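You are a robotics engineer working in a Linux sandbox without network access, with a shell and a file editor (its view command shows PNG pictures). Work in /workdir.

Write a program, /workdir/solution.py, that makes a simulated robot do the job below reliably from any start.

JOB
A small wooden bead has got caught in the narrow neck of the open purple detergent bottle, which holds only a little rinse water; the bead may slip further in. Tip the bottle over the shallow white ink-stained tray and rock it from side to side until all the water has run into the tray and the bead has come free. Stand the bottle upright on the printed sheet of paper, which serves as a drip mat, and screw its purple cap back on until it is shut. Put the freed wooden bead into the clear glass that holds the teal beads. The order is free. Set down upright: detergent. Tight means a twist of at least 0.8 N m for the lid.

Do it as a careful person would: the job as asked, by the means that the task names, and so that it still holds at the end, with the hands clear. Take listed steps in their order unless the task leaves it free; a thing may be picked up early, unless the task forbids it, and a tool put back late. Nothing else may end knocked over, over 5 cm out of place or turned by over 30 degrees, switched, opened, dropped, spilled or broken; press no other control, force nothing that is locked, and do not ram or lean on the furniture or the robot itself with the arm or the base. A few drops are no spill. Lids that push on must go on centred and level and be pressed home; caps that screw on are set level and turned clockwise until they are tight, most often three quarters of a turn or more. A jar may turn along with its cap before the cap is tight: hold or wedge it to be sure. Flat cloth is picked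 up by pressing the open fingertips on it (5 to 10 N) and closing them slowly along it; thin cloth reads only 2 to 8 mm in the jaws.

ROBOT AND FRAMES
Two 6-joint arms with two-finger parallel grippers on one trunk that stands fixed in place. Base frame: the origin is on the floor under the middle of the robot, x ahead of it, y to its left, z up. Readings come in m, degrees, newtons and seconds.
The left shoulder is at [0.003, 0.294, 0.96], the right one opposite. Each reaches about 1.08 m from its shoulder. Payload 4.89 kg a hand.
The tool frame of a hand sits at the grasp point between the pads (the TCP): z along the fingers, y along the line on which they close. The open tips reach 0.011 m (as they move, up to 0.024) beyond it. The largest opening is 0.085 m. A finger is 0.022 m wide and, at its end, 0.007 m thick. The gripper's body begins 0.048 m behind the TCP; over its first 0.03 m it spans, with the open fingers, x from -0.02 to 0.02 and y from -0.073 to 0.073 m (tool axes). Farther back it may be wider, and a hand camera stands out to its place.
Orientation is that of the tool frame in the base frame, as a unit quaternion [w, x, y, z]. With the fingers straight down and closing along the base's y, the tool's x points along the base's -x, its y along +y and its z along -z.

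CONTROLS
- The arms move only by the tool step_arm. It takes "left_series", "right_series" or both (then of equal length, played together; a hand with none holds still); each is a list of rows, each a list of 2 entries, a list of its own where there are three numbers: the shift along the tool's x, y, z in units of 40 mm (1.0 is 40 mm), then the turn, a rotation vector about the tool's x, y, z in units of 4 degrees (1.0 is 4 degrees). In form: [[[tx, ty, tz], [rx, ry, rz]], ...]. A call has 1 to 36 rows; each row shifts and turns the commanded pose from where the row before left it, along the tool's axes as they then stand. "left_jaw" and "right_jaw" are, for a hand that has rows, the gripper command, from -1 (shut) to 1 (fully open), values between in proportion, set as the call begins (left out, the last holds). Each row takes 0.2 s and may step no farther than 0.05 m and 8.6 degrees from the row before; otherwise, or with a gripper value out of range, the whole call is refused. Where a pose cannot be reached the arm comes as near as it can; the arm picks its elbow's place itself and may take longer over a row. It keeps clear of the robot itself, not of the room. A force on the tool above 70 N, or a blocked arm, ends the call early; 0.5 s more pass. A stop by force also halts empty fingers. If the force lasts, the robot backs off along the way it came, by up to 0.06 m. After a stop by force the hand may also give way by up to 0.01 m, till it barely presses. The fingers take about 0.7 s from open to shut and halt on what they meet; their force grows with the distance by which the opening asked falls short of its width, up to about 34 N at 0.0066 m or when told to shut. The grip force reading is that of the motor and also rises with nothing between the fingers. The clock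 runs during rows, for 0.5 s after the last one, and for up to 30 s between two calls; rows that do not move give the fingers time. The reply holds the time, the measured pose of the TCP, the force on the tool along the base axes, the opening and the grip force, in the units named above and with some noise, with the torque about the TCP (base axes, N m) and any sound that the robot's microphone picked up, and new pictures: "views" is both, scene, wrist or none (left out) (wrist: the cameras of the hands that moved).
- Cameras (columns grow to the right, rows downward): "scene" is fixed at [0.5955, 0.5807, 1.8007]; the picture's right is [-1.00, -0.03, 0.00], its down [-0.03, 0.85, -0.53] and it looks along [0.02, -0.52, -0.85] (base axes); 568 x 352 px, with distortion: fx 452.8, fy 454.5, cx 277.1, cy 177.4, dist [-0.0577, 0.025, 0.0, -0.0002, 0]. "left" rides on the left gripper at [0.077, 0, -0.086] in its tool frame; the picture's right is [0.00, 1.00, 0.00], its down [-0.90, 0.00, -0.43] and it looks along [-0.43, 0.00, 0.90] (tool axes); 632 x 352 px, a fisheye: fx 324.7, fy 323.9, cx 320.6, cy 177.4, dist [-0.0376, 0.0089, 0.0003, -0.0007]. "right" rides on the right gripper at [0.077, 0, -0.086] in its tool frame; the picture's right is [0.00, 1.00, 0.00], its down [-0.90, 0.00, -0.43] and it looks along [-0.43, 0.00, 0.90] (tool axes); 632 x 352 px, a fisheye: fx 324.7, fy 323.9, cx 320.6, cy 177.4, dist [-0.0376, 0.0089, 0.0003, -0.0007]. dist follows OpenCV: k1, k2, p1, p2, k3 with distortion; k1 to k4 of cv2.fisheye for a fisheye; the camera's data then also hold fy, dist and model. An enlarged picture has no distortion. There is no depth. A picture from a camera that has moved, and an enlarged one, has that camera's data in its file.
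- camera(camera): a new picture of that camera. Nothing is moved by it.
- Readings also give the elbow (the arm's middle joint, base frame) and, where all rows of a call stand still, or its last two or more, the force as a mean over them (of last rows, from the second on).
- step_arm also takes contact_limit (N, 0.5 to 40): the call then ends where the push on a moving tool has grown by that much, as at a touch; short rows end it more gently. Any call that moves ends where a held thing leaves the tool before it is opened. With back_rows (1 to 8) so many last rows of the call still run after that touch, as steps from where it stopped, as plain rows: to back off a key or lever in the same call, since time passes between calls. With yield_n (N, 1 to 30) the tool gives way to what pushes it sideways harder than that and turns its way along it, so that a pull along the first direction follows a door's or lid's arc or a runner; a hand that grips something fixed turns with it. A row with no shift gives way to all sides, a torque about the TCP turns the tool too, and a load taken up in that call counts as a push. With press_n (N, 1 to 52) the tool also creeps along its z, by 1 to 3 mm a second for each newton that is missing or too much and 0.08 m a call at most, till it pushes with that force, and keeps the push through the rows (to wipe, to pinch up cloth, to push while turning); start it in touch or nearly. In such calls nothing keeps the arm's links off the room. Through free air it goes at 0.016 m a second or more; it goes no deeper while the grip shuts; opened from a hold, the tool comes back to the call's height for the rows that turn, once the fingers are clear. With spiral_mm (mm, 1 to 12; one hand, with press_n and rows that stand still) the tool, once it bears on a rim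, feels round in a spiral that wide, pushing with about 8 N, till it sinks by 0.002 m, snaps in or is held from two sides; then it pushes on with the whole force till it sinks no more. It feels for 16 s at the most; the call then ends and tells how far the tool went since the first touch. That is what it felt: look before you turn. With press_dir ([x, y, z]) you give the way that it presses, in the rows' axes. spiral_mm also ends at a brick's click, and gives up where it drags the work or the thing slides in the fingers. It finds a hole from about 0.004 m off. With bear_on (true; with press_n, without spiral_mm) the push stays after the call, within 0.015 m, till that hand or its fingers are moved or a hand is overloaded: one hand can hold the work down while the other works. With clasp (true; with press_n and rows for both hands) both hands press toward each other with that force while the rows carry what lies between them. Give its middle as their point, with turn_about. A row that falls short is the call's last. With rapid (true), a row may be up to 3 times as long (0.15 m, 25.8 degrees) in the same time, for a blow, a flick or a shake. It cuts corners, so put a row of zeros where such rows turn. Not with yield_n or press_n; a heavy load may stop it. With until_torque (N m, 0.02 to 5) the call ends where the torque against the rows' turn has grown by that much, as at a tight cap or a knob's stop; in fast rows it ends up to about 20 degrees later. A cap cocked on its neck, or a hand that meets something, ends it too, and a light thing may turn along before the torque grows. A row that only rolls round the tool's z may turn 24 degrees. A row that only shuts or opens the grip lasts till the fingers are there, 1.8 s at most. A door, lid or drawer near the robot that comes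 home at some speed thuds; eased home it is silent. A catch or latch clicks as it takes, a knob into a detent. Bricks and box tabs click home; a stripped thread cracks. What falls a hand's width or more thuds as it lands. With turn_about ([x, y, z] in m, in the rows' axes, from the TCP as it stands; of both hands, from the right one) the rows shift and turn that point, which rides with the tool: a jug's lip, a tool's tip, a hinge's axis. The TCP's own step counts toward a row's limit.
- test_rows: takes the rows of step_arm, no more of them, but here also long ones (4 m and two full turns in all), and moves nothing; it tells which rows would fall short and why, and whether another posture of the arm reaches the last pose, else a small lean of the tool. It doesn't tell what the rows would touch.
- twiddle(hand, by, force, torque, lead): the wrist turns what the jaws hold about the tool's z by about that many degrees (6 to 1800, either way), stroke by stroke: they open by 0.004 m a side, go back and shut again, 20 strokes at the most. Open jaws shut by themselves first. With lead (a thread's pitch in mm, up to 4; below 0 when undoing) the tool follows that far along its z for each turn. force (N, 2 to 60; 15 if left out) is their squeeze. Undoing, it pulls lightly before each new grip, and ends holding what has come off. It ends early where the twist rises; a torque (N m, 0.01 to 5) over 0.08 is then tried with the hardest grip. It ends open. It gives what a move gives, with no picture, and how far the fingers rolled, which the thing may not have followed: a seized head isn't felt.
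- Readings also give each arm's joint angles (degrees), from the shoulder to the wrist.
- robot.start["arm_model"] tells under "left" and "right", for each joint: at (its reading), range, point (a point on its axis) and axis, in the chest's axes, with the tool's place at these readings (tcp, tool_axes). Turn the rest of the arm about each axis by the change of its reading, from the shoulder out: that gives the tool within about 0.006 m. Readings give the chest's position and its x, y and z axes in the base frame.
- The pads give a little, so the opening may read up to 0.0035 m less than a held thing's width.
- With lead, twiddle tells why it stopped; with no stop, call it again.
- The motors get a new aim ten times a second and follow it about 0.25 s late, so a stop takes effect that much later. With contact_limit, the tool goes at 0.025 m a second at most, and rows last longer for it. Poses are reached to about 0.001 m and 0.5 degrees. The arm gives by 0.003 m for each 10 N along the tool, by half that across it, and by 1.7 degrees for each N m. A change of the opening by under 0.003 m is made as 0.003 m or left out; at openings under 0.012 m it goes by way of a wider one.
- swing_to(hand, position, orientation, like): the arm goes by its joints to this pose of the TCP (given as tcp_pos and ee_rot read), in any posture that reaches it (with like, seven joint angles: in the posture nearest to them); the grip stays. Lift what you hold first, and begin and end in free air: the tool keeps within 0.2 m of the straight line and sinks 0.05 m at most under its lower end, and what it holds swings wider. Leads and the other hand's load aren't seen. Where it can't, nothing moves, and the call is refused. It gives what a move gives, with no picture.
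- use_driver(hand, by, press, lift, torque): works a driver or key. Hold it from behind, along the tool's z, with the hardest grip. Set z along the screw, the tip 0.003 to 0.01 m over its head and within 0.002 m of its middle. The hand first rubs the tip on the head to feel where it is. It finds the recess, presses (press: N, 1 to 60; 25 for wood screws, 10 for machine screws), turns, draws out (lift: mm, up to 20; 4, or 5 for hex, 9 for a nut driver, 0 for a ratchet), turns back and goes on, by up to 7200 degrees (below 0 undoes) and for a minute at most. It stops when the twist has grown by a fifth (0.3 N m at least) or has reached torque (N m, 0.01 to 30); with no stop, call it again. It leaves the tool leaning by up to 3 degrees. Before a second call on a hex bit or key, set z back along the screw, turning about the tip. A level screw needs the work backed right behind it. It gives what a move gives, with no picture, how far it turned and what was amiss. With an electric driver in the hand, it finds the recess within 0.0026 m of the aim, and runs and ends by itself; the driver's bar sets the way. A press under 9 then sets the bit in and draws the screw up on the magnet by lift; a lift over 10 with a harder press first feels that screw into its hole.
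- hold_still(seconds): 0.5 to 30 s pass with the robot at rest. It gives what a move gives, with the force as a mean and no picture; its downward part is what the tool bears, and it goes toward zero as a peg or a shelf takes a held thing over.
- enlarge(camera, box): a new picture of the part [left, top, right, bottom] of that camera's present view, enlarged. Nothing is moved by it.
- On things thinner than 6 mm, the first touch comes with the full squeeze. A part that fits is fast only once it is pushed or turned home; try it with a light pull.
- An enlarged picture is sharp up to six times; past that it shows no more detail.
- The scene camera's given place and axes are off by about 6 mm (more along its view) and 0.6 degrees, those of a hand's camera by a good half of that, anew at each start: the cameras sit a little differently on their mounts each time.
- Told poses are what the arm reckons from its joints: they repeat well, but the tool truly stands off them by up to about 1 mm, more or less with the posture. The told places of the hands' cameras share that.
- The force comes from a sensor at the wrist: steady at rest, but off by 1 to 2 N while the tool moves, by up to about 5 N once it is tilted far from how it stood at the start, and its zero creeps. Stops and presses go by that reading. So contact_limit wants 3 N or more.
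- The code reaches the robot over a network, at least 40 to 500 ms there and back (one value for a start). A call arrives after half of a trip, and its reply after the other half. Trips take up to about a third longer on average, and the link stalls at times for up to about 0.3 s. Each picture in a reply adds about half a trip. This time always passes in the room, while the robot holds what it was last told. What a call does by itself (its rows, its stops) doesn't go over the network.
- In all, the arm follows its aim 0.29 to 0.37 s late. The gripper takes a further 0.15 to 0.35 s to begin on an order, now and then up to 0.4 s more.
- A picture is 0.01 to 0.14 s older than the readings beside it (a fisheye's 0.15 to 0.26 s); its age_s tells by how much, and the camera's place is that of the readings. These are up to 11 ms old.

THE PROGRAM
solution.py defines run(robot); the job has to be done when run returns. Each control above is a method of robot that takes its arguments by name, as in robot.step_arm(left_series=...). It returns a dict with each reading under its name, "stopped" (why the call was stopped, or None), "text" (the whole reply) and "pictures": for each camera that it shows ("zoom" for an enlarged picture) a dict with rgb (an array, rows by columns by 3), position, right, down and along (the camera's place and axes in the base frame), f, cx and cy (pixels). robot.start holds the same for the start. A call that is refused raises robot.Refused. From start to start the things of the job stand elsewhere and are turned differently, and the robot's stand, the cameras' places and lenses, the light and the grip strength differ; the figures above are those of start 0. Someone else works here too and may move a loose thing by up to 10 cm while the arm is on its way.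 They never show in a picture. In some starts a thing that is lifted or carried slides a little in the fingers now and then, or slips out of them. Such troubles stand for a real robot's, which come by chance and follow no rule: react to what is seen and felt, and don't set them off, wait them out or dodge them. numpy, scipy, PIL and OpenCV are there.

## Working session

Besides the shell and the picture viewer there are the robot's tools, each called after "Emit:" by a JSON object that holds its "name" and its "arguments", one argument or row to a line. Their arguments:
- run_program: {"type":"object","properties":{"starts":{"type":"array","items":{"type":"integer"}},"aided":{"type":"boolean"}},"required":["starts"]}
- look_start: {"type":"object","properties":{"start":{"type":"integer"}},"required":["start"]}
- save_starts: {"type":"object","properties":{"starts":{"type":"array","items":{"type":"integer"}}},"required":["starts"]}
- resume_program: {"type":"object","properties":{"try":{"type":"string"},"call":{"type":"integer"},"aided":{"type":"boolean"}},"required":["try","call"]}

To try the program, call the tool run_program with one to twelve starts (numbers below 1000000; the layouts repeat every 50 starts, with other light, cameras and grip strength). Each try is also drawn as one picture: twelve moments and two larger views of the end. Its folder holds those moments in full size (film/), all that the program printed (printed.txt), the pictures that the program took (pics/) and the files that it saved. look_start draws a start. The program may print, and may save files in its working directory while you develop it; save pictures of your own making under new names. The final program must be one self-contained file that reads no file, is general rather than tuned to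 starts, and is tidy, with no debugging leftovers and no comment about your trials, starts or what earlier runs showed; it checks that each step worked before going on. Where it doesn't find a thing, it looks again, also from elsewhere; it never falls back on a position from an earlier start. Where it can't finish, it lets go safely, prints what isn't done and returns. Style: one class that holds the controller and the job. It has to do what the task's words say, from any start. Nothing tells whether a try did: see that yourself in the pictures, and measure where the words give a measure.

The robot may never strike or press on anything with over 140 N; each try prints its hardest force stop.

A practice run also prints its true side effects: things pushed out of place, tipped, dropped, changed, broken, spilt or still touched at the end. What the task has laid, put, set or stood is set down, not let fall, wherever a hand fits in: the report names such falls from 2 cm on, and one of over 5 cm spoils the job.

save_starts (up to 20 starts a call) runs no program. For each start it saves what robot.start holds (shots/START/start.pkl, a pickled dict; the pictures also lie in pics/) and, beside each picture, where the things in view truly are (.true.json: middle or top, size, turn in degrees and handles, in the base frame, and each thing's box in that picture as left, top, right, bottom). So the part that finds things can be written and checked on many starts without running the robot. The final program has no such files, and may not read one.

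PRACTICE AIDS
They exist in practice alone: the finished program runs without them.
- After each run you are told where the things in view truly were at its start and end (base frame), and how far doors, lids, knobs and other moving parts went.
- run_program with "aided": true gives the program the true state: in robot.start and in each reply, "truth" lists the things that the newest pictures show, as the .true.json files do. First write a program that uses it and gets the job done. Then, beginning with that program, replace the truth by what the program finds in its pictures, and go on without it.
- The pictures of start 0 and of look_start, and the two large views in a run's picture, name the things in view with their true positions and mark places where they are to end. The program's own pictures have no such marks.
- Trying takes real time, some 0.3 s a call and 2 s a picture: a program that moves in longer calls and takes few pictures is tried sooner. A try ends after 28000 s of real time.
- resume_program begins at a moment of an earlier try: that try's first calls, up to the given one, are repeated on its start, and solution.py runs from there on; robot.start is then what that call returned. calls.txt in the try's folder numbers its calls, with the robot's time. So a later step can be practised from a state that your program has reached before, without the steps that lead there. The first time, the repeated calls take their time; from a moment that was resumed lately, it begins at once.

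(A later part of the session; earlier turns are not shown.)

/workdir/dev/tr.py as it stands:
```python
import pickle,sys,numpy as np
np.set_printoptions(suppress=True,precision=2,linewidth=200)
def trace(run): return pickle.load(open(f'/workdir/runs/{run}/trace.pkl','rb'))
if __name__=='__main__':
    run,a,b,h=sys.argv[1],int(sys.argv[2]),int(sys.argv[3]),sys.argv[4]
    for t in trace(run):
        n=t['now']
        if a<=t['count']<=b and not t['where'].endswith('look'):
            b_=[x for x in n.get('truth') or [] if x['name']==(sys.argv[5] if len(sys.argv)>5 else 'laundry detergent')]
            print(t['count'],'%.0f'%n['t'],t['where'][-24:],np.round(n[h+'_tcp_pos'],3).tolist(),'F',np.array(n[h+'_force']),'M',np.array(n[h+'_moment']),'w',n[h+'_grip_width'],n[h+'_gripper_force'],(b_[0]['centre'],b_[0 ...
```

Emit:
{"name": "run_program", "arguments": {
  "starts": [101,50,51,52,53,54,55,56,57,58,59,60],
  "aided": true
}}

```text
start 101: the program ran to its end; ended at 416 s after 149 calls; force stops 0; side effects: none; picture: runs/044_start101/film.png
truly, at the start (base frame, m): laundry detergent middle [0.832, 0.126, 0.881], turned 161.0 degrees; mixing tray middle [0.592, 0.238, 0.748], turned 89.0 degrees; paper sheet middle [1.047, -0.177, 0.74], its own corners [[0.87, -0.187, 0.74], [1.012, -0.35, 0.74], [1.223, -0.167, 0.74], [1.081, -0.004, 0.74]], 100% lying open; wooden bead middle [0.841, 0.123, 0.99], turned 71.0 degrees; bead jar middle [0.635, 0.431, 0.786], turned 171.0 degrees
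truly, at the end (base frame, m): laundry detergent middle [1.046, -0.181, 0.882], turned -142.0 degrees; mixing tray middle [0.592, 0.238, 0.748], turned 89.0 degrees; paper sheet middle [1.048, -0.175, 0.74], its own corners [[0.872, -0.185, 0.74], [1.013, -0.348, 0.74], [1.224, -0.166, 0.74], [1.083, -0.002, 0.74]], 100% lying open; wooden bead middle [0.628, 0.449, 0.767], turned -30.0 degrees; bead jar middle [0.635, 0.431, 0.786], turned 171.0 degrees

start 50: the program ran to its end; ended at 503 s after 196 calls; force stops 0; side effects: spilled 4 ml or g; something was spilt; picture: runs/044_start50/film.png
truly, at the start (base frame, m): laundry detergent middle [0.942, 0.075, 0.881], turned 33.0 degrees; mixing tray middle [0.811, 0.227, 0.748], turned -144.0 degrees; paper sheet middle [1.082, -0.283, 0.74], its own corners [[0.906, -0.293, 0.74], [1.047, -0.456, 0.74], [1.258, -0.273, 0.74], [1.116, -0.11, 0.74]], 100% lying open; wooden bead middle [0.933, 0.069, 0.99], turned -57.0 degrees; bead jar middle [0.484, 0.202, 0.786], turned 44.0 degrees
truly, at the end (base frame, m): laundry detergent middle [1.09, -0.283, 0.882], turned -152.0 degrees; mixing tray middle [0.811, 0.227, 0.748], turned -144.0 degrees; paper sheet middle [1.083, -0.282, 0.74], its own corners [[0.907, -0.291, 0.74], [1.047, -0.455, 0.74], [1.259, -0.274, 0.74], [1.119, -0.109, 0.74]], 100% lying open; wooden bead middle [0.476, 0.213, 0.766], turned 137.0 degrees; bead jar middle [0.484, 0.202, 0.786], turned 44.0 degrees; cassette tape middle [0.368, 0.537, 0.765], turned -33.0 degrees
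truly, parts that move: paper suitcase lid turns from 0 (shut) to 100 (open) degrees: -0 at the start, -0 to -0 on the way, -0 at the end
Trouble in emptying the bottle into the tray: the right arm was stopped (stopped in row 12 (right hand): the held thing left the tool; the commanded pose is now the measured one).

start 51: the program ran to its end; ended at 387 s after 153 calls; force stops 0; side effects: none; picture: runs/044_start51/film.png
truly, at the start (base frame, m): laundry detergent middle [0.832, 0.126, 0.881], turned 161.0 degrees; mixing tray middle [0.592, 0.238, 0.748], turned 89.0 degrees; paper sheet middle [1.047, -0.177, 0.74], its own corners [[0.87, -0.187, 0.74], [1.012, -0.35, 0.74], [1.223, -0.167, 0.74], [1.081, -0.004, 0.74]], 100% lying open; wooden bead middle [0.841, 0.123, 0.99], turned 71.0 degrees; bead jar middle [0.635, 0.431, 0.786], turned 171.0 degrees
truly, at the end (base frame, m): laundry detergent middle [1.046, -0.181, 0.882], turned -138.0 degrees; mixing tray middle [0.592, 0.238, 0.748], turned 89.0 degrees; paper sheet middle [1.047, -0.177, 0.74], its own corners [[0.871, -0.187, 0.74], [1.014, -0.35, 0.74], [1.223, -0.166, 0.74], [1.081, -0.003, 0.74]], 100% lying open; wooden bead middle [0.621, 0.438, 0.767], turned 40.0 degrees; bead jar middle [0.635, 0.431, 0.786], turned 171.0 degrees
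truly, parts that move: paper suitcase lid turns from 0 (shut) to 100 (open) degrees: -0 at the start, -0 to -0 on the way, -0 at the end

start 52: the program ran to its end; ended at 531 s after 211 calls; force stops 0; side effects: none; picture: runs/044_start52/film.png
truly, at the start (base frame, m): laundry detergent middle [0.844, 0.009, 0.881], turned -42.0 degrees; mixing tray middle [0.744, 0.147, 0.748], turned 31.0 degrees; paper sheet middle [1.011, -0.212, 0.74], its own corners [[0.835, -0.222, 0.74], [0.977, -0.385, 0.74], [1.187, -0.202, 0.74], [1.046, -0.039, 0.74]], 100% lying open; wooden bead middle [0.836, 0.016, 0.99], turned -132.0 degrees; bead jar middle [0.546, 0.438, 0.786], turned -160.0 degrees; lid middle [0.686, -0.021, 0.76], turned -45.0 degrees
truly, at the end (base frame, m): laundry detergent middle [1.005, -0.221, 0.882], turned -140.0 degrees; mixing tray middle [0.744, 0.149, 0.748], turned 31.0 degrees; paper sheet middle [1.013, -0.211, 0.74], its own corners [[0.837, -0.22, 0.74], [0.978, -0.384, 0.74], [1.189, -0.202, 0.74], [1.048, -0.038, 0.74]], 100% lying open; wooden bead middle [0.544, 0.433, 0.766], turned -109.0 degrees; bead jar middle [0.546, 0.438, 0.786], turned -160.0 degrees
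Trouble in emptying the bottle into the tray: the bottle has slid in the fingers.

start 53: the program ran to its end; ended at 373 s after 153 calls; force stops 0; side effects: none; picture: runs/044_start53/film.png
truly, at the start (base frame, m): laundry detergent middle [0.9, 0.013, 0.881], turned -26.0 degrees; mixing tray middle [0.735, 0.176, 0.748], turned -39.0 degrees; paper sheet middle [1.011, -0.212, 0.74], its own corners [[0.835, -0.222, 0.74], [0.977, -0.385, 0.74], [1.187, -0.202, 0.74], [1.046, -0.039, 0.74]], 100% lying open; wooden bead middle [0.891, 0.018, 0.99], turned -116.0 degrees; bead jar middle [0.566, 0.125, 0.786], turned 161.0 degrees
truly, at the end (base frame, m): laundry detergent middle [1.005, -0.213, 0.882], turned -140.0 degrees; mixing tray middle [0.735, 0.176, 0.748], turned -39.0 degrees; paper sheet middle [1.012, -0.212, 0.74], its own corners [[0.836, -0.222, 0.74], [0.977, -0.385, 0.74], [1.188, -0.202, 0.74], [1.046, -0.039, 0.74]], 100% lying open; wooden bead middle [0.578, 0.112, 0.767], turned 27.0 degrees; bead jar middle [0.566, 0.125, 0.786], turned 161.0 degrees

start 54: the program ran to its end; ended at 368 s after 149 calls; force stops 0; side effects: none; picture: runs/044_start54/film.png
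truly, at the start (base frame, m): laundry detergent middle [0.902, 0.035, 0.881], turned 152.0 degrees; mixing tray middle [0.648, 0.086, 0.748], turned 61.0 degrees; paper sheet middle [1.047, -0.247, 0.74], its own corners [[0.87, -0.258, 0.74], [1.012, -0.421, 0.74], [1.223, -0.237, 0.74], [1.081, -0.074, 0.74]], 100% lying open; wooden bead middle [0.91, 0.03, 0.99], turned 62.0 degrees; bead jar middle [0.689, 0.337, 0.786], turned -57.0 degrees
truly, at the end (base frame, m): laundry detergent middle [1.052, -0.252, 0.882], turned -139.0 degrees; mixing tray middle [0.648, 0.086, 0.748], turned 61.0 degrees; paper sheet middle [1.049, -0.247, 0.74], its own corners [[0.873, -0.258, 0.74], [1.016, -0.42, 0.74], [1.225, -0.236, 0.74], [1.083, -0.074, 0.74]], 100% lying open; wooden bead middle [0.681, 0.346, 0.766], turned 130.0 degrees; bead jar middle [0.69, 0.337, 0.786], turned -57.0 degrees; cassette tape middle [0.332, 0.573, 0.765], turned -33.0 degrees

start 55: the program ran to its end; ended at 352 s after 134 calls; force stops 0; side effects: none; picture: runs/044_start55/film.png
truly, at the start (base frame, m): laundry detergent middle [0.849, 0.108, 0.881], turned -162.0 degrees; mixing tray middle [0.58, 0.132, 0.748], turned 100.0 degrees; paper sheet middle [1.011, -0.212, 0.74], its own corners [[0.835, -0.222, 0.74], [0.977, -0.385, 0.74], [1.187, -0.202, 0.74], [1.046, -0.039, 0.74]], 100% lying open; wooden bead middle [0.859, 0.111, 0.99], turned 108.0 degrees; bead jar middle [0.585, 0.4, 0.786], turned -40.0 degrees
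truly, at the end (base frame, m): laundry detergent middle [1.007, -0.212, 0.883], turned -139.0 degrees; mixing tray middle [0.578, 0.131, 0.748], turned 99.0 degrees; paper sheet middle [1.011, -0.212, 0.74], its own corners [[0.835, -0.222, 0.74], [0.977, -0.385, 0.74], [1.187, -0.202, 0.74], [1.046, -0.039, 0.74]], 100% lying open; wooden bead middle [0.568, 0.409, 0.766], turned -128.0 degrees; bead jar middle [0.585, 0.399, 0.786], turned -40.0 degrees

start 56: the program ran to its end; ended at 408 s after 148 calls; force stops 0; side effects: none; picture: runs/044_start56/film.png
truly, at the start (base frame, m): laundry detergent middle [0.805, 0.001, 0.881], turned 143.0 degrees; mixing tray middle [0.692, 0.151, 0.748], turned 129.0 degrees; paper sheet middle [1.011, -0.212, 0.74], its own corners [[0.835, -0.222, 0.74], [0.977, -0.385, 0.74], [1.187, -0.202, 0.74], [1.046, -0.039, 0.74]], 100% lying open; wooden bead middle [0.813, -0.005, 0.99], turned 53.0 degrees; bead jar middle [0.617, 0.402, 0.786], turned 8.0 degrees
truly, at the end (base frame, m): laundry detergent middle [1.017, -0.215, 0.882], turned -139.0 degrees; mixing tray middle [0.692, 0.151, 0.748], turned 129.0 degrees; paper sheet middle [1.01, -0.213, 0.74], its own corners [[0.834, -0.223, 0.74], [0.976, -0.386, 0.74], [1.186, -0.202, 0.74], [1.044, -0.04, 0.74]], 100% lying open; wooden bead middle [0.619, 0.381, 0.767], turned 92.0 degrees; bead jar middle [0.617, 0.402, 0.786], turned 8.0 degrees

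start 57: the program ran to its end; ended at 402 s after 150 calls; force stops 0; side effects: none; picture: runs/044_start57/film.png
truly, at the start (base frame, m): laundry detergent middle [0.882, -0.009, 0.881], turned 45.0 degrees; mixing tray middle [0.754, 0.378, 0.748], turned -8.0 degrees; paper sheet middle [1.047, -0.177, 0.74], its own corners [[0.87, -0.187, 0.74], [1.012, -0.35, 0.74], [1.223, -0.167, 0.74], [1.081, -0.004, 0.74]], 100% lying open; wooden bead middle [0.875, -0.016, 0.99], turned -46.0 degrees; bead jar middle [0.549, 0.309, 0.786], turned -26.0 degrees
truly, at the end (base frame, m): laundry detergent middle [1.042, -0.178, 0.882], turned -140.0 degrees; mixing tray middle [0.754, 0.378, 0.748], turned -8.0 degrees; paper sheet middle [1.047, -0.176, 0.74], its own corners [[0.871, -0.185, 0.74], [1.011, -0.349, 0.74], [1.223, -0.168, 0.74], [1.083, -0.004, 0.74]], 100% lying open; wooden bead middle [0.547, 0.315, 0.767], turned -170.0 degrees; bead jar middle [0.549, 0.309, 0.786], turned -26.0 degrees

start 58: the program ran to its end; ended at 421 s after 152 calls; force stops 0; side effects: none; picture: runs/044_start58/film.png
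truly, at the start (base frame, m): laundry detergent middle [0.912, -0.071, 0.881], turned -121.0 degrees; mixing tray middle [0.839, 0.285, 0.748], turned 66.0 degrees; paper sheet middle [1.082, -0.212, 0.74], its own corners [[0.906, -0.222, 0.74], [1.047, -0.385, 0.74], [1.258, -0.202, 0.74], [1.116, -0.039, 0.74]], 100% lying open; wooden bead middle [0.917, -0.062, 0.99], turned 149.0 degrees; bead jar middle [0.559, 0.243, 0.786], turned -116.0 degrees
truly, at the end (base frame, m): laundry detergent middle [1.088, -0.212, 0.882], turned -149.0 degrees; mixing tray middle [0.839, 0.285, 0.748], turned 66.0 degrees; paper sheet middle [1.083, -0.212, 0.74], its own corners [[0.906, -0.222, 0.74], [1.048, -0.385, 0.74], [1.259, -0.202, 0.74], [1.117, -0.039, 0.74]], 100% lying open; wooden bead middle [0.551, 0.245, 0.766], turned 107.0 degrees; bead jar middle [0.559, 0.243, 0.786], turned -116.0 degrees

start 59: the program ran to its end; ended at 364 s after 136 calls; force stops 0; side effects: none; picture: runs/044_start59/film.png
truly, at the start (base frame, m): laundry detergent middle [0.853, 0.083, 0.881], turned 172.0 degrees; mixing tray middle [0.669, 0.355, 0.748], turned -160.0 degrees; paper sheet middle [1.011, -0.212, 0.74], its own corners [[0.835, -0.222, 0.74], [0.977, -0.385, 0.74], [1.187, -0.202, 0.74], [1.046, -0.039, 0.74]], 100% lying open; wooden bead middle [0.863, 0.081, 0.99], turned 82.0 degrees; bead jar middle [0.443, 0.376, 0.786], turned 28.0 degrees
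truly, at the end (base frame, m): laundry detergent middle [1.008, -0.212, 0.882], turned -139.0 degrees; mixing tray middle [0.669, 0.355, 0.748], turned -160.0 degrees; paper sheet middle [1.012, -0.212, 0.74], its own corners [[0.836, -0.221, 0.74], [0.977, -0.385, 0.74], [1.188, -0.202, 0.74], [1.046, -0.039, 0.74]], 100% lying open; wooden bead middle [0.44, 0.375, 0.766], turned -79.0 degrees; bead jar middle [0.443, 0.376, 0.786], turned 28.0 degrees
truly, parts that move: paper suitcase lid turns from 0 (shut) to 100 (open) degrees: -0 at the start, -0 to -0 on the way, -0 at the end

start 60: the program ran to its end; ended at 511 s after 180 calls; force stops 0; side effects: none; picture: runs/044_start60/film.png
truly, at the start (base frame, m): laundry detergent middle [0.883, -0.096, 0.881], turned -108.0 degrees; mixing tray middle [0.728, 0.126, 0.748], turned 132.0 degrees; paper sheet middle [1.082, -0.212, 0.74], its own corners [[0.906, -0.222, 0.74], [1.048, -0.385, 0.74], [1.258, -0.202, 0.74], [1.116, -0.039, 0.74]], 100% lying open; wooden bead middle [0.886, -0.086, 0.99], turned 162.0 degrees; bead jar middle [0.561, 0.242, 0.786], turned -96.0 degrees
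truly, at the end (base frame, m): laundry detergent middle [1.084, -0.211, 0.882], turned -150.0 degrees; mixing tray middle [0.728, 0.126, 0.748], turned 132.0 degrees; paper sheet middle [1.083, -0.212, 0.74], its own corners [[0.907, -0.223, 0.74], [1.05, -0.385, 0.74], [1.259, -0.2, 0.74], [1.116, -0.038, 0.74]], 100% lying open; wooden bead middle [0.551, 0.241, 0.766], turned -137.0 degrees; bead jar middle [0.561, 0.242, 0.786], turned -96.0 degrees
Trouble in emptying the bottle into the tray: the bottle has slid in the fingers.
```

```bash
cd /workdir/dev; cat rep2.sh; sh rep2.sh 044 30 | cut -c1-200; python3 tr.py 044_start50 38 70 right
```

```text
#!/bin/sh
# sh rep2.sh 039 : only the unusual lines
for r in /workdir/runs/$1_*; do echo "== $(basename $r) $(grep tight $r/dev.txt | tail -1 | cut -d' ' -f4-)"; grep -v "clear_hands$\|out of reach\|it sank and bears\|tight True\|pinch True\|MOVED bottle right \[ *-\?[0-9]\. *-\?[0-9]\. *-\?[0-9]\.\]\|GRIP right bottle  \[ *-\?[0-9]\. *-\?[0-9]\. *-\?[0-9]\.\]" $r/dev.txt | head -${2:-8} | cut -c1-140; done
== 044_start101 True -101 1.05 0.2471 spirals 1
== 044_start50 True -101 1.07 0.2475 spirals 0
[18 55s] MOVED bottle left [3. 1. 8.] tilt 1 _bottle/take_handle/turn_bottle/transfer
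[39 98s] TEXT empty_bottle/pour ['heard: thud', 'stopped in row 12 (right hand): the held thing left the tool; the commanded pose is now the
[39 98s] MOVED bottle right [-153.  -20.  -57.] tilt 89 empty_bottle/pour
[46 119s] OFF bottle [-2. -2. -1.] -23 0.69
[48 124s] OFF bottle [-2. -2. -1.] -23 0.63
[52 132s] OFF bottle [-4.  0. -0.] 50 0.83
== 044_start51 True -98 0.99 0.2458 spirals 1
[141 364s] MISS glass 0.49
== 044_start52 True -101 1.08 0.2476 spirals 0
[13 35s] OFF bottle [12.  5.  0.] -7 0.72
[49 139s] MOVED bottle right [-44.  11.  -8.] tilt 18 empty_bottle/pour
[51 139s] GRIP right bottle  [ 3. 11.  1.]
[59 158s] MOVED bottle None [-7. -8. -4.] tilt 0 clear_hands/stand_bottle/set_down/let_go
== 044_start53 True -104 1.08 0.2479 spirals 0
== 044_start54 True -98 1.06 0.2471 spirals 1
== 044_start55 True -104 1.07 0.2471 spirals 1
[125 329s] MOVED bead left [ 5. -0. -2.] tilt 115 move_bead/go_to_any
== 044_start56 True -98 1.07 0.2475 spirals 0
== 044_start57 True -101 1.11 0.2472 spirals 1
[17 48s] MOVED bottle left [5. 3. 3.] tilt 1 _bottle/take_handle/turn_bottle/transfer
[18 54s] MOVED bottle left [3. 1. 6.] tilt 1 _bottle/take_handle/turn_bottle/transfer
[33 87s] OFF cap [-15. -19.  -0.] 0 0.7
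[33 87s] has_moved cap [-17. -20.   0.]
== 044_start58 True -101 1.0 0.246 spirals 1
== 044_start59 True -104 1.04 0.2473 spirals 1
== 044_start60 True -100 1.09 0.2474 spirals 1
[33 90s] MOVED bottle right [-19.  -1. -14.] tilt 1 empty_bottle/lift_bottle
[35 94s] MOVED bottle right [-10.  -0.  -1.] tilt 4 empty_bottle/lift_bottle
[145 413s] TEXT stand_on_paper/lift_bottle ['the left forearm leant on something, up to 5 N']
[147 417s] TEXT per/carry_to_any/make_way/view/go_to_any ['the left forearm leant on something, up to 5 N']
39 98 empty_bottle/pour [0.692, 0.093, 0.986] F [-4.1 -0.1 -1.5] M [ 0.15 -0.21 -0.31] w 0.0 30.7 ([0.678, 0.113, 0.823], 89)
40 100 empty_bottle/pour [0.692, 0.093, 0.986] F [-4.  -0.3 -1.3] M [ 0.1  -0.17 -0.29] w 0.0 30.5 ([0.68, 0.111, 0.823], 90)
41 103 ar_hands/let_go/set_jaws [0.692, 0.093, 0.986] F [-4.1 -0.6 -1.4] M [ 0.12 -0.19 -0.26] w 0.0853 0.1 ([0.68, 0.111, 0.823], 90)
42 105 hands/clear_hands/let_go [0.645, 0.056, 0.992] F [-2.7 -0.1 -2. ] M [ 0.17 -0.24 -0.2 ] w 0.0853 0.1 ([0.68, 0.111, 0.823], 90)
43 110 ear_hands/park/go_to_any [0.645, 0.056, 0.992] F [-2.9  0.  -1.3] M [ 0.12 -0.18 -0.26] w 0.0853 0.1 ([0.68, 0.111, 0.823], 90)
44 115 ear_hands/park/go_to_any [0.55, -0.35, 1.169] F [-2.1  0.2 -1.1] M [ 0.06 -0.26 -0.13] w 0.0853 0.0 ([0.68, 0.111, 0.823], 90)
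45 119 up/search/view/go_to_any [0.55, -0.35, 1.169] F [-2.3  0.3 -1.3] M [ 0.07 -0.3  -0.14] w 0.0853 0.0 ([0.68, 0.111, 0.823], 90)
47 124 up/search/view/go_to_any [0.55, -0.35, 1.169] F [-2.2  0.3 -1.2] M [ 0.07 -0.28 -0.13] w 0.0853 0.1 ([0.68, 0.111, 0.823], 90)
49 128 /transfer/park/go_to_any [0.549, -0.35, 1.171] F [-3.  -0.1 -1. ] M [ 0.08 -0.3  -0.11] w 0.0853 0.1 ([0.68, 0.111, 0.823], 90)
50 130 nsfer/reach_for/set_jaws [0.549, -0.35, 1.171] F [-2.9 -0.2 -1.2] M [ 0.09 -0.32 -0.11] w 0.0853 0.1 ([0.68, 0.111, 0.823], 90)
51 132 sfer/reach_for/go_to_any [0.549, -0.35, 1.171] F [-2.4  0.3 -1.1] M [ 0.07 -0.28 -0.11] w 0.0853 0.2 ([0.68, 0.111, 0.823], 90)
53 137 bottle/transfer/close_on [0.549, -0.35, 1.17] F [-2.5  0.3 -1. ] M [ 0.06 -0.28 -0.11] w 0.0853 0.0 ([0.68, 0.111, 0.823], 90)
54 140 bottle/transfer/close_on [0.549, -0.35, 1.17] F [-2.5  0.2 -1.3] M [ 0.08 -0.3  -0.1 ] w 0.0853 0.1 ([0.68, 0.111, 0.823], 90)
55 142 ansfer/close_on/set_jaws [0.549, -0.35, 1.17] F [-2.6  0.2 -1.3] M [ 0.09 -0.31 -0.12] w 0.0853 0.0 ([0.683, 0.108, 0.823], 90)
56 148 _up/turn_bottle/transfer [0.549, -0.35, 1.17] F [-2.4  0.1 -1.1] M [ 0.08 -0.28 -0.09] w 0.0853 0.0 ([0.683, 0.108, 0.903], 90)
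58 153 _up/turn_bottle/transfer [0.549, -0.35, 1.17] F [-3.  -0.1 -1.1] M [ 0.07 -0.32 -0.11] w 0.0853 0.1 ([0.768, 0.093, 0.932], 44)
59 158 _up/turn_bottle/transfer [0.549, -0.35, 1.17] F [-3.   0.  -0.7] M [ 0.05 -0.28 -0.11] w 0.0853 0.0 ([0.794, 0.058, 0.903], 1)
61 160 bottle/transfer/set_down [0.549, -0.35, 1.17] F [-2.7  0.  -0.8] M [ 0.05 -0.27 -0.1 ] w 0.0853 0.1 ([0.794, 0.057, 0.902], 1)
62 163 sfer/set_down/touch_down [0.549, -0.35, 1.17] F [-2.9  0.1 -1. ] M [ 0.05 -0.31 -0.12] w 0.0853 0.0 ([0.794, 0.057, 0.882], 1)
63 165 set_down/let_go/set_jaws [0.549, -0.35, 1.17] F [-2.9 -0.2 -1. ] M [ 0.07 -0.3  -0.09] w 0.0853 0.0 ([0.795, 0.056, 0.881], 0)
64 168 transfer/set_down/let_go [0.549, -0.35, 1.17] F [-2.8  0.1 -0.9] M [ 0.05 -0.28 -0.12] w 0.0853 0.1 ([0.795, 0.056, 0.881], 0)
65 173 up/search/view/go_to_any [0.549, -0.35, 1.17] F [-2.8 -0.2 -1.2] M [ 0.08 -0.32 -0.11] w 0.0853 0.0 ([0.795, 0.056, 0.881], 0)
66 178 up/search/view/go_to_any [0.549, -0.35, 1.171] F [-3.1  0.  -1. ] M [ 0.05 -0.32 -0.14] w 0.0853 0.1 ([0.795, 0.056, 0.881], 0)
68 184 le/search/view/go_to_any [0.55, -0.35, 1.17] F [-3.  -1.1 -1.1] M [ 0.14 -0.32 -0.01] w 0.0853 0.0 ([0.795, 0.056, 0.881], 0)
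70 191 le/search/view/go_to_any [0.549, -0.35, 1.17] F [-2.9 -0.6 -0.1] M [ 0.05 -0.2  -0.06] w 0.0853 0.1 ([0.795, 0.056, 0.881], 0)
```

View /workdir/runs/044_start50/film.png

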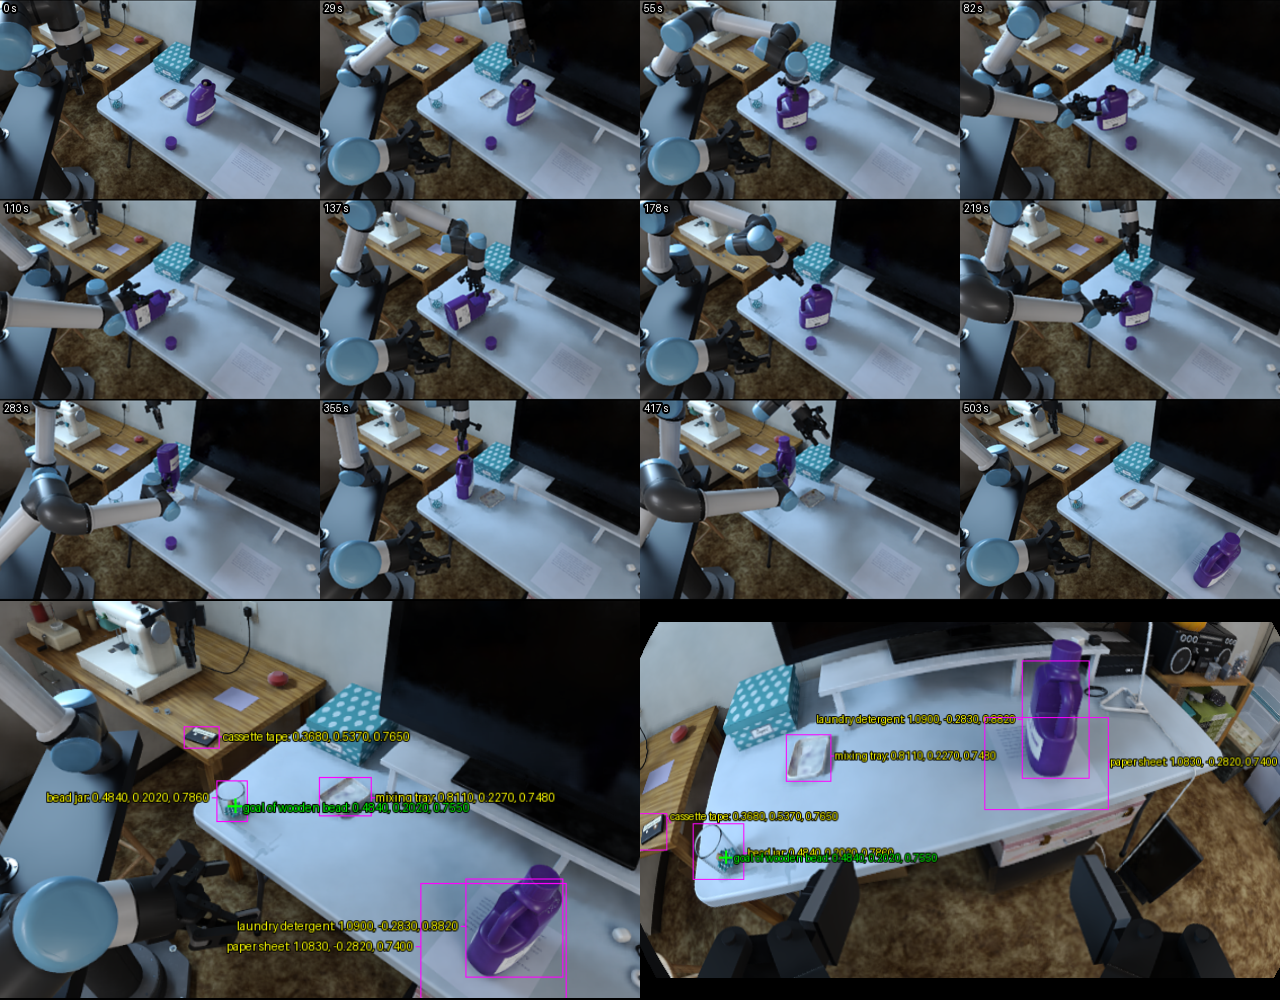

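```bash
cd /workdir/runs/044_start50; ls film; python3 - <<'E'
from PIL import Image
import glob
f=sorted(glob.glob('film/*.png'))
ims=[Image.open(f[i]) for i in (3,4,6,7,8,9)]
print(ims[0].size)
w,h=ims[0].size
box=(int(w*.25),int(h*.3),int(w*.75),int(h*.85))
c=[i.crop(box).resize((int((box[2]-box[0])*1.5),int((box[3]-box[1])*1.5)),Image.LANCZOS) for i in ims]
W,H=c[0].size
s=Image.new('RGB',(W*3,H*2))
for k,i in enumerate(c): s.paste(i,(k%3*W,k//3*H))
s.save('/tmp/a.png')
E
```

```text
00_0s.png
01_29s.png
02_55s.png
03_82s.png
04_110s.png
05_137s.png
06_178s.png
07_219s.png
08_283s.png
09_355s.png
10_417s.png
11_503s.png
(640, 400)
```

View /tmp/a.png

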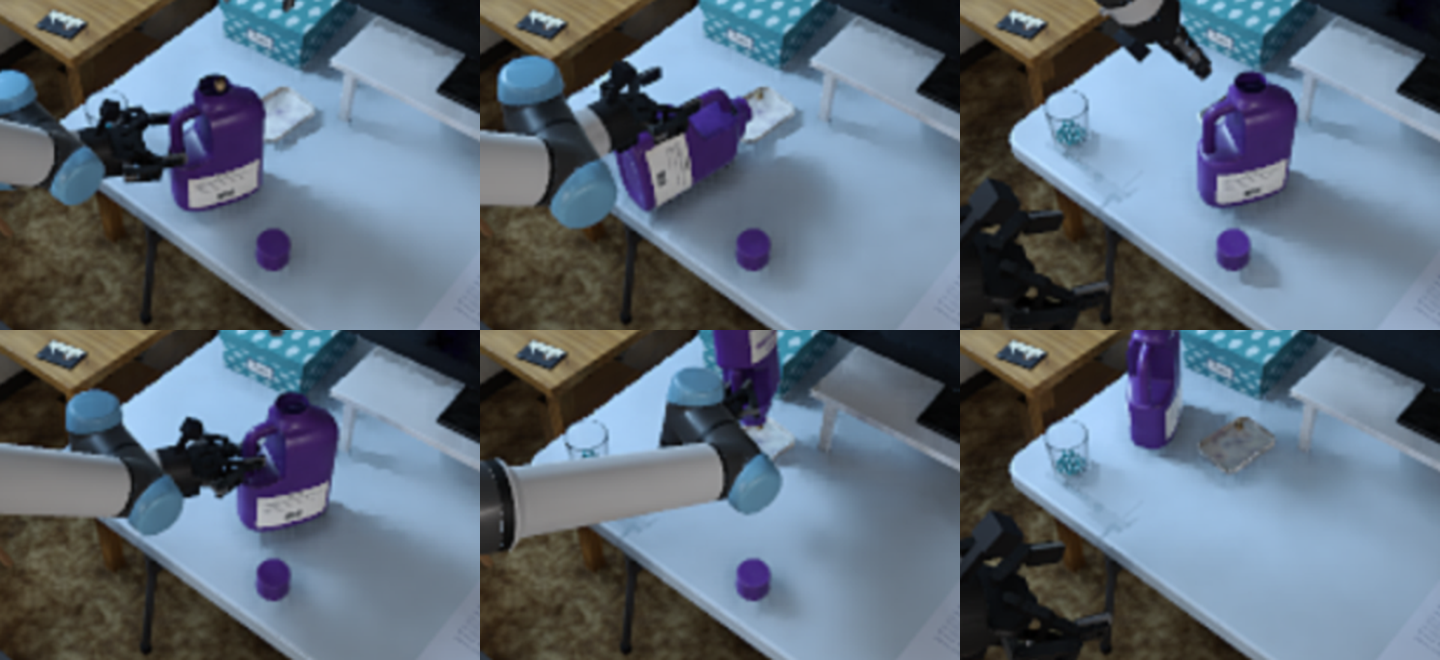

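```bash
cd /workdir/dev; cat fake.py; cat fk.sh
```

```text
"""kinematic stand-in robot to test planning"""
import sys,io,contextlib,time,traceback,numpy as np
from common import load,truth,shift
src=''.join(open('/workdir/src/'+f).read() for f in ('a_geometry.py','b_vision.py','c_control.py','e_job.py'))
G={}; exec(compile(src,'sol','exec'),G); globals().update({k:v for k,v in G.items() if not k.startswith('__')})
class Fake:
    class Refused(Exception): pass
    def __init__(s,n,rng=None):
        st=load(n); s.T={}; s.q={}; s.w={'left':.085,'right':.085}; s.t=0; s.hold={}; s.tw=0; s.calls=0; s.pics=0
        for h in s.w:
            T=shifted(*st[h+'_tcp_pos']); T[:3,:3]=Rotation.from_quat(np.roll(st[h+'_ee_rot'],-1)).as_matrix(); s.T[h]=T; s.q[h]=np.delete(st[h+'_joint angles'],2)
        t=truth(n); s.paper=t['paper sheet']
        s.P={k:standing(*t[m]['centre'][:2],t[m]['yaw']) for k,m in (('bottle','laundry detergent'),('tray','mixing tray'),('glass','bead jar'))}
        s.P['cap']=standing(*(shift(n)[:2]+(0.686,-0.021)))
        if rng is not None:
            s.P['bottle']=s.P['bottle']@turned('z',rng.uniform(0,360)); s.P['tray']=s.P['tray']@turned('z',rng.uniform(0,360))
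        s.P['bead']=s.P['tray']@shifted(0.01,0.01,0.013)
        c=np.array(s.paper['own_corners']); e=max((c[1]-c[0],c[3]-c[0]),key=np.linalg.norm); s.P['paper']=standing(*s.paper['centre'][:2],np.degrees(np.arctan2(e[1],e[0])))
        s.desk=shifted(*shift(n))@standing(0.382*.7071,0.418*.7071,-45)
        s.start=s.reply()
    def reply(s,stopped=None):
        o={'t':s.t,'stopped':stopped,'right_mean force':[0,0,0]}
        for h in s.w:
            o[h+'_tcp_pos']=place(s.T[h]).tolist(); o[h+'_ee_rot']=np.roll(Rotation.from_matrix(s.T[h][:3,:3]).as_quat(),1).tolist()
            o[h+'_joint angles']=np.insert(s.q[h],2,0).tolist(); o[h+'_grip_width']=s.w[h]; o[h+'_force']=[0,0,0]; o[h+'_moment']=[0,0,max(0,(s.tw-265)*.06)]
        return o
    def camera(s,camera): s.pics+=1; return s.reply()
    def hold_still(s,seconds): s.t+=seconds; return s.reply()
    def swing_to(s,hand,position,orientation,like):
        s.q[hand]=np.delete(like,2); assert allowed(s.q[hand]),(hand,s.q[hand]); s.T[hand]=link_frames(hand,s.q[hand])[3]; return s.reply()
    def step_arm(s,**a):
        h='left' if 'left_series' in a else 'right'; rows=a[h+'_series']; assert 1<=len(rows)<=36; s.calls+=1; s.t+=.7+.2*len(rows)
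        if h+'_jaw' in a:
            s.w[h]=(a[h+'_jaw']+1)/2*.085; s.hold.pop(h,None)
            if s.w[h]==0:
                for k,l,w in (('cap',(0,0,.032),.058),('cap',(0,0,.02),.058),('bottle',(.07,0,.157),.024),('bottle',(0,0,.258),.052),('bead',(0,0,.016),.019)):
                    if np.linalg.norm(place(s.P[k]@shifted(*l))-place(s.T[h]))<.012: s.hold[h]=(k,np.linalg.inv(s.T[h])@s.P[k]); s.w[h]=w; break
        for t,r in rows:
            assert np.linalg.norm(t)*.04<=.05 and (np.linalg.norm(r)*4<=8.6 or not any(r[:2]+t)),(t,r)
            D=shifted(*np.multiply(t,.04)); D[:3,:3]=Rotation.from_rotvec(np.multiply(r,4),degrees=True).as_matrix(); s.T[h]=s.T[h]@D
            s.q[h]=joints_for(h,s.T[h]); assert np.isfinite(s.q[h]).all() and abs(s.q[h][5])<175,('reach',h,s.q[h])
            k=s.hold.get(h,[None])[0]
            if k: s.P[k]=s.T[h]@s.hold[h][1]
            if k=='cap' and np.linalg.norm(t)<.02 and place(s.P[k])[2]<.995 and place(s.P[k])[2]>.9:
                s.tw+=r[2]*4
                if 'until_torque' in a and s.tw>268: return s.reply('torque')
            if 'contact_limit' in a and len(rows)>1 and rows[0]==rows[-1]:
                z=place(s.P[k])[2] if k else place(s.T[h])[2]
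                if k in HEIGHTS and not (k=='cap' and z>.9): z=apply(s.P[k],SKINS[k])[:,2].min()+(.25 if k=='cap' else 0)
                if not k and s.w[h]==0 and np.linalg.norm((middle_of('cap',s.P['cap'])-place(s.T[h]))[:2])<.01:
                    if s.P['cap'][2,2]>.7 and z<.804: return s.reply('touch')
                    continue
                if z<{'bottle':.7401,'cap':.9901,'bead':.794,None:.7668}[k]: return s.reply('touch')
        return s.reply()
class Sim(Job):
    def look(s,*hands):
        G['match']=lambda *a:(s.robot.desk,1); s.robot.pics+=len(hands); return list(hands)
    def sighting(s,name,pictures,reach):
        P=s.robot.P[name]
        if name in HEIGHTS and abs(P[2,2])<.7: return P,1
        return (shifted(*place(P)) if name=='bead' else standing(*place(P)[:2],yaw_of(P) if name not in('cap','glass') else 0)),1
    def check_grip(s,*a,**k): return True
if __name__=='__main__':
    rand=len(sys.argv)>3
    for n in range(int(sys.argv[1]),int(sys.argv[2])):
        f=Fake(n%40,np.random.default_rng(n) if rand else None); t0=time.time(); buf=io.StringIO(); log=[]
        j=Sim(f)
        for name in ('plan_transfer','plan_pour'):
            def wrap(fn,name=name):
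                def g(*a,**k):
                    r=fn(*a,**k); log.append(('%s %s p%d %.2f'%(a[0],a[1],np.degrees(np.arcsin(-r[0][2,2])),np.linalg.norm(place(r[1])-place(j.at[a[1]]))) if r else 'none') if name=='plan_transfer' else 'pour %d %d %d '%r[0][1:4]+str(np.interp((103,135,160),ROLLS,j.spout_heights(r[0])).round(3))); return r
                return g
            setattr(j,name,wrap(getattr(j,name)))
        try:
            with contextlib.redirect_stdout(buf): j.run()
            res='ok' if not buf.getvalue() else buf.getvalue()
        except Exception as e:
            res='FAIL '+repr(e)+' '+'/'.join(f.name for f in traceback.extract_tb(e.__traceback__)[2:])
        print(n,res,'cpu %.1f simt %d calls %d pics %d'%(time.time()-t0,f.t,f.calls,f.pics),log,flush=True)
#!/bin/sh
# all 40 layouts through the stand-in; prints only trouble and a short summary
cd /workdir/dev; python3 fake.py ${1:-0} $((${1:-0}+20)) $2 > /tmp/f1.txt & python3 fake.py $((${1:-0}+20)) $((${1:-0}+40)) $2 > /tmp/f2.txt; wait
cat /tmp/f1.txt /tmp/f2.txt | grep -v "^[0-9]* ok" | cut -c1-200; cat /tmp/f1.txt /tmp/f2.txt | grep -c "^[0-9]* ok"
cat /tmp/f1.txt /tmp/f2.txt | awk '/ ok /{s+=$6;n++} END{print "mean sim time",s/n}'
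```

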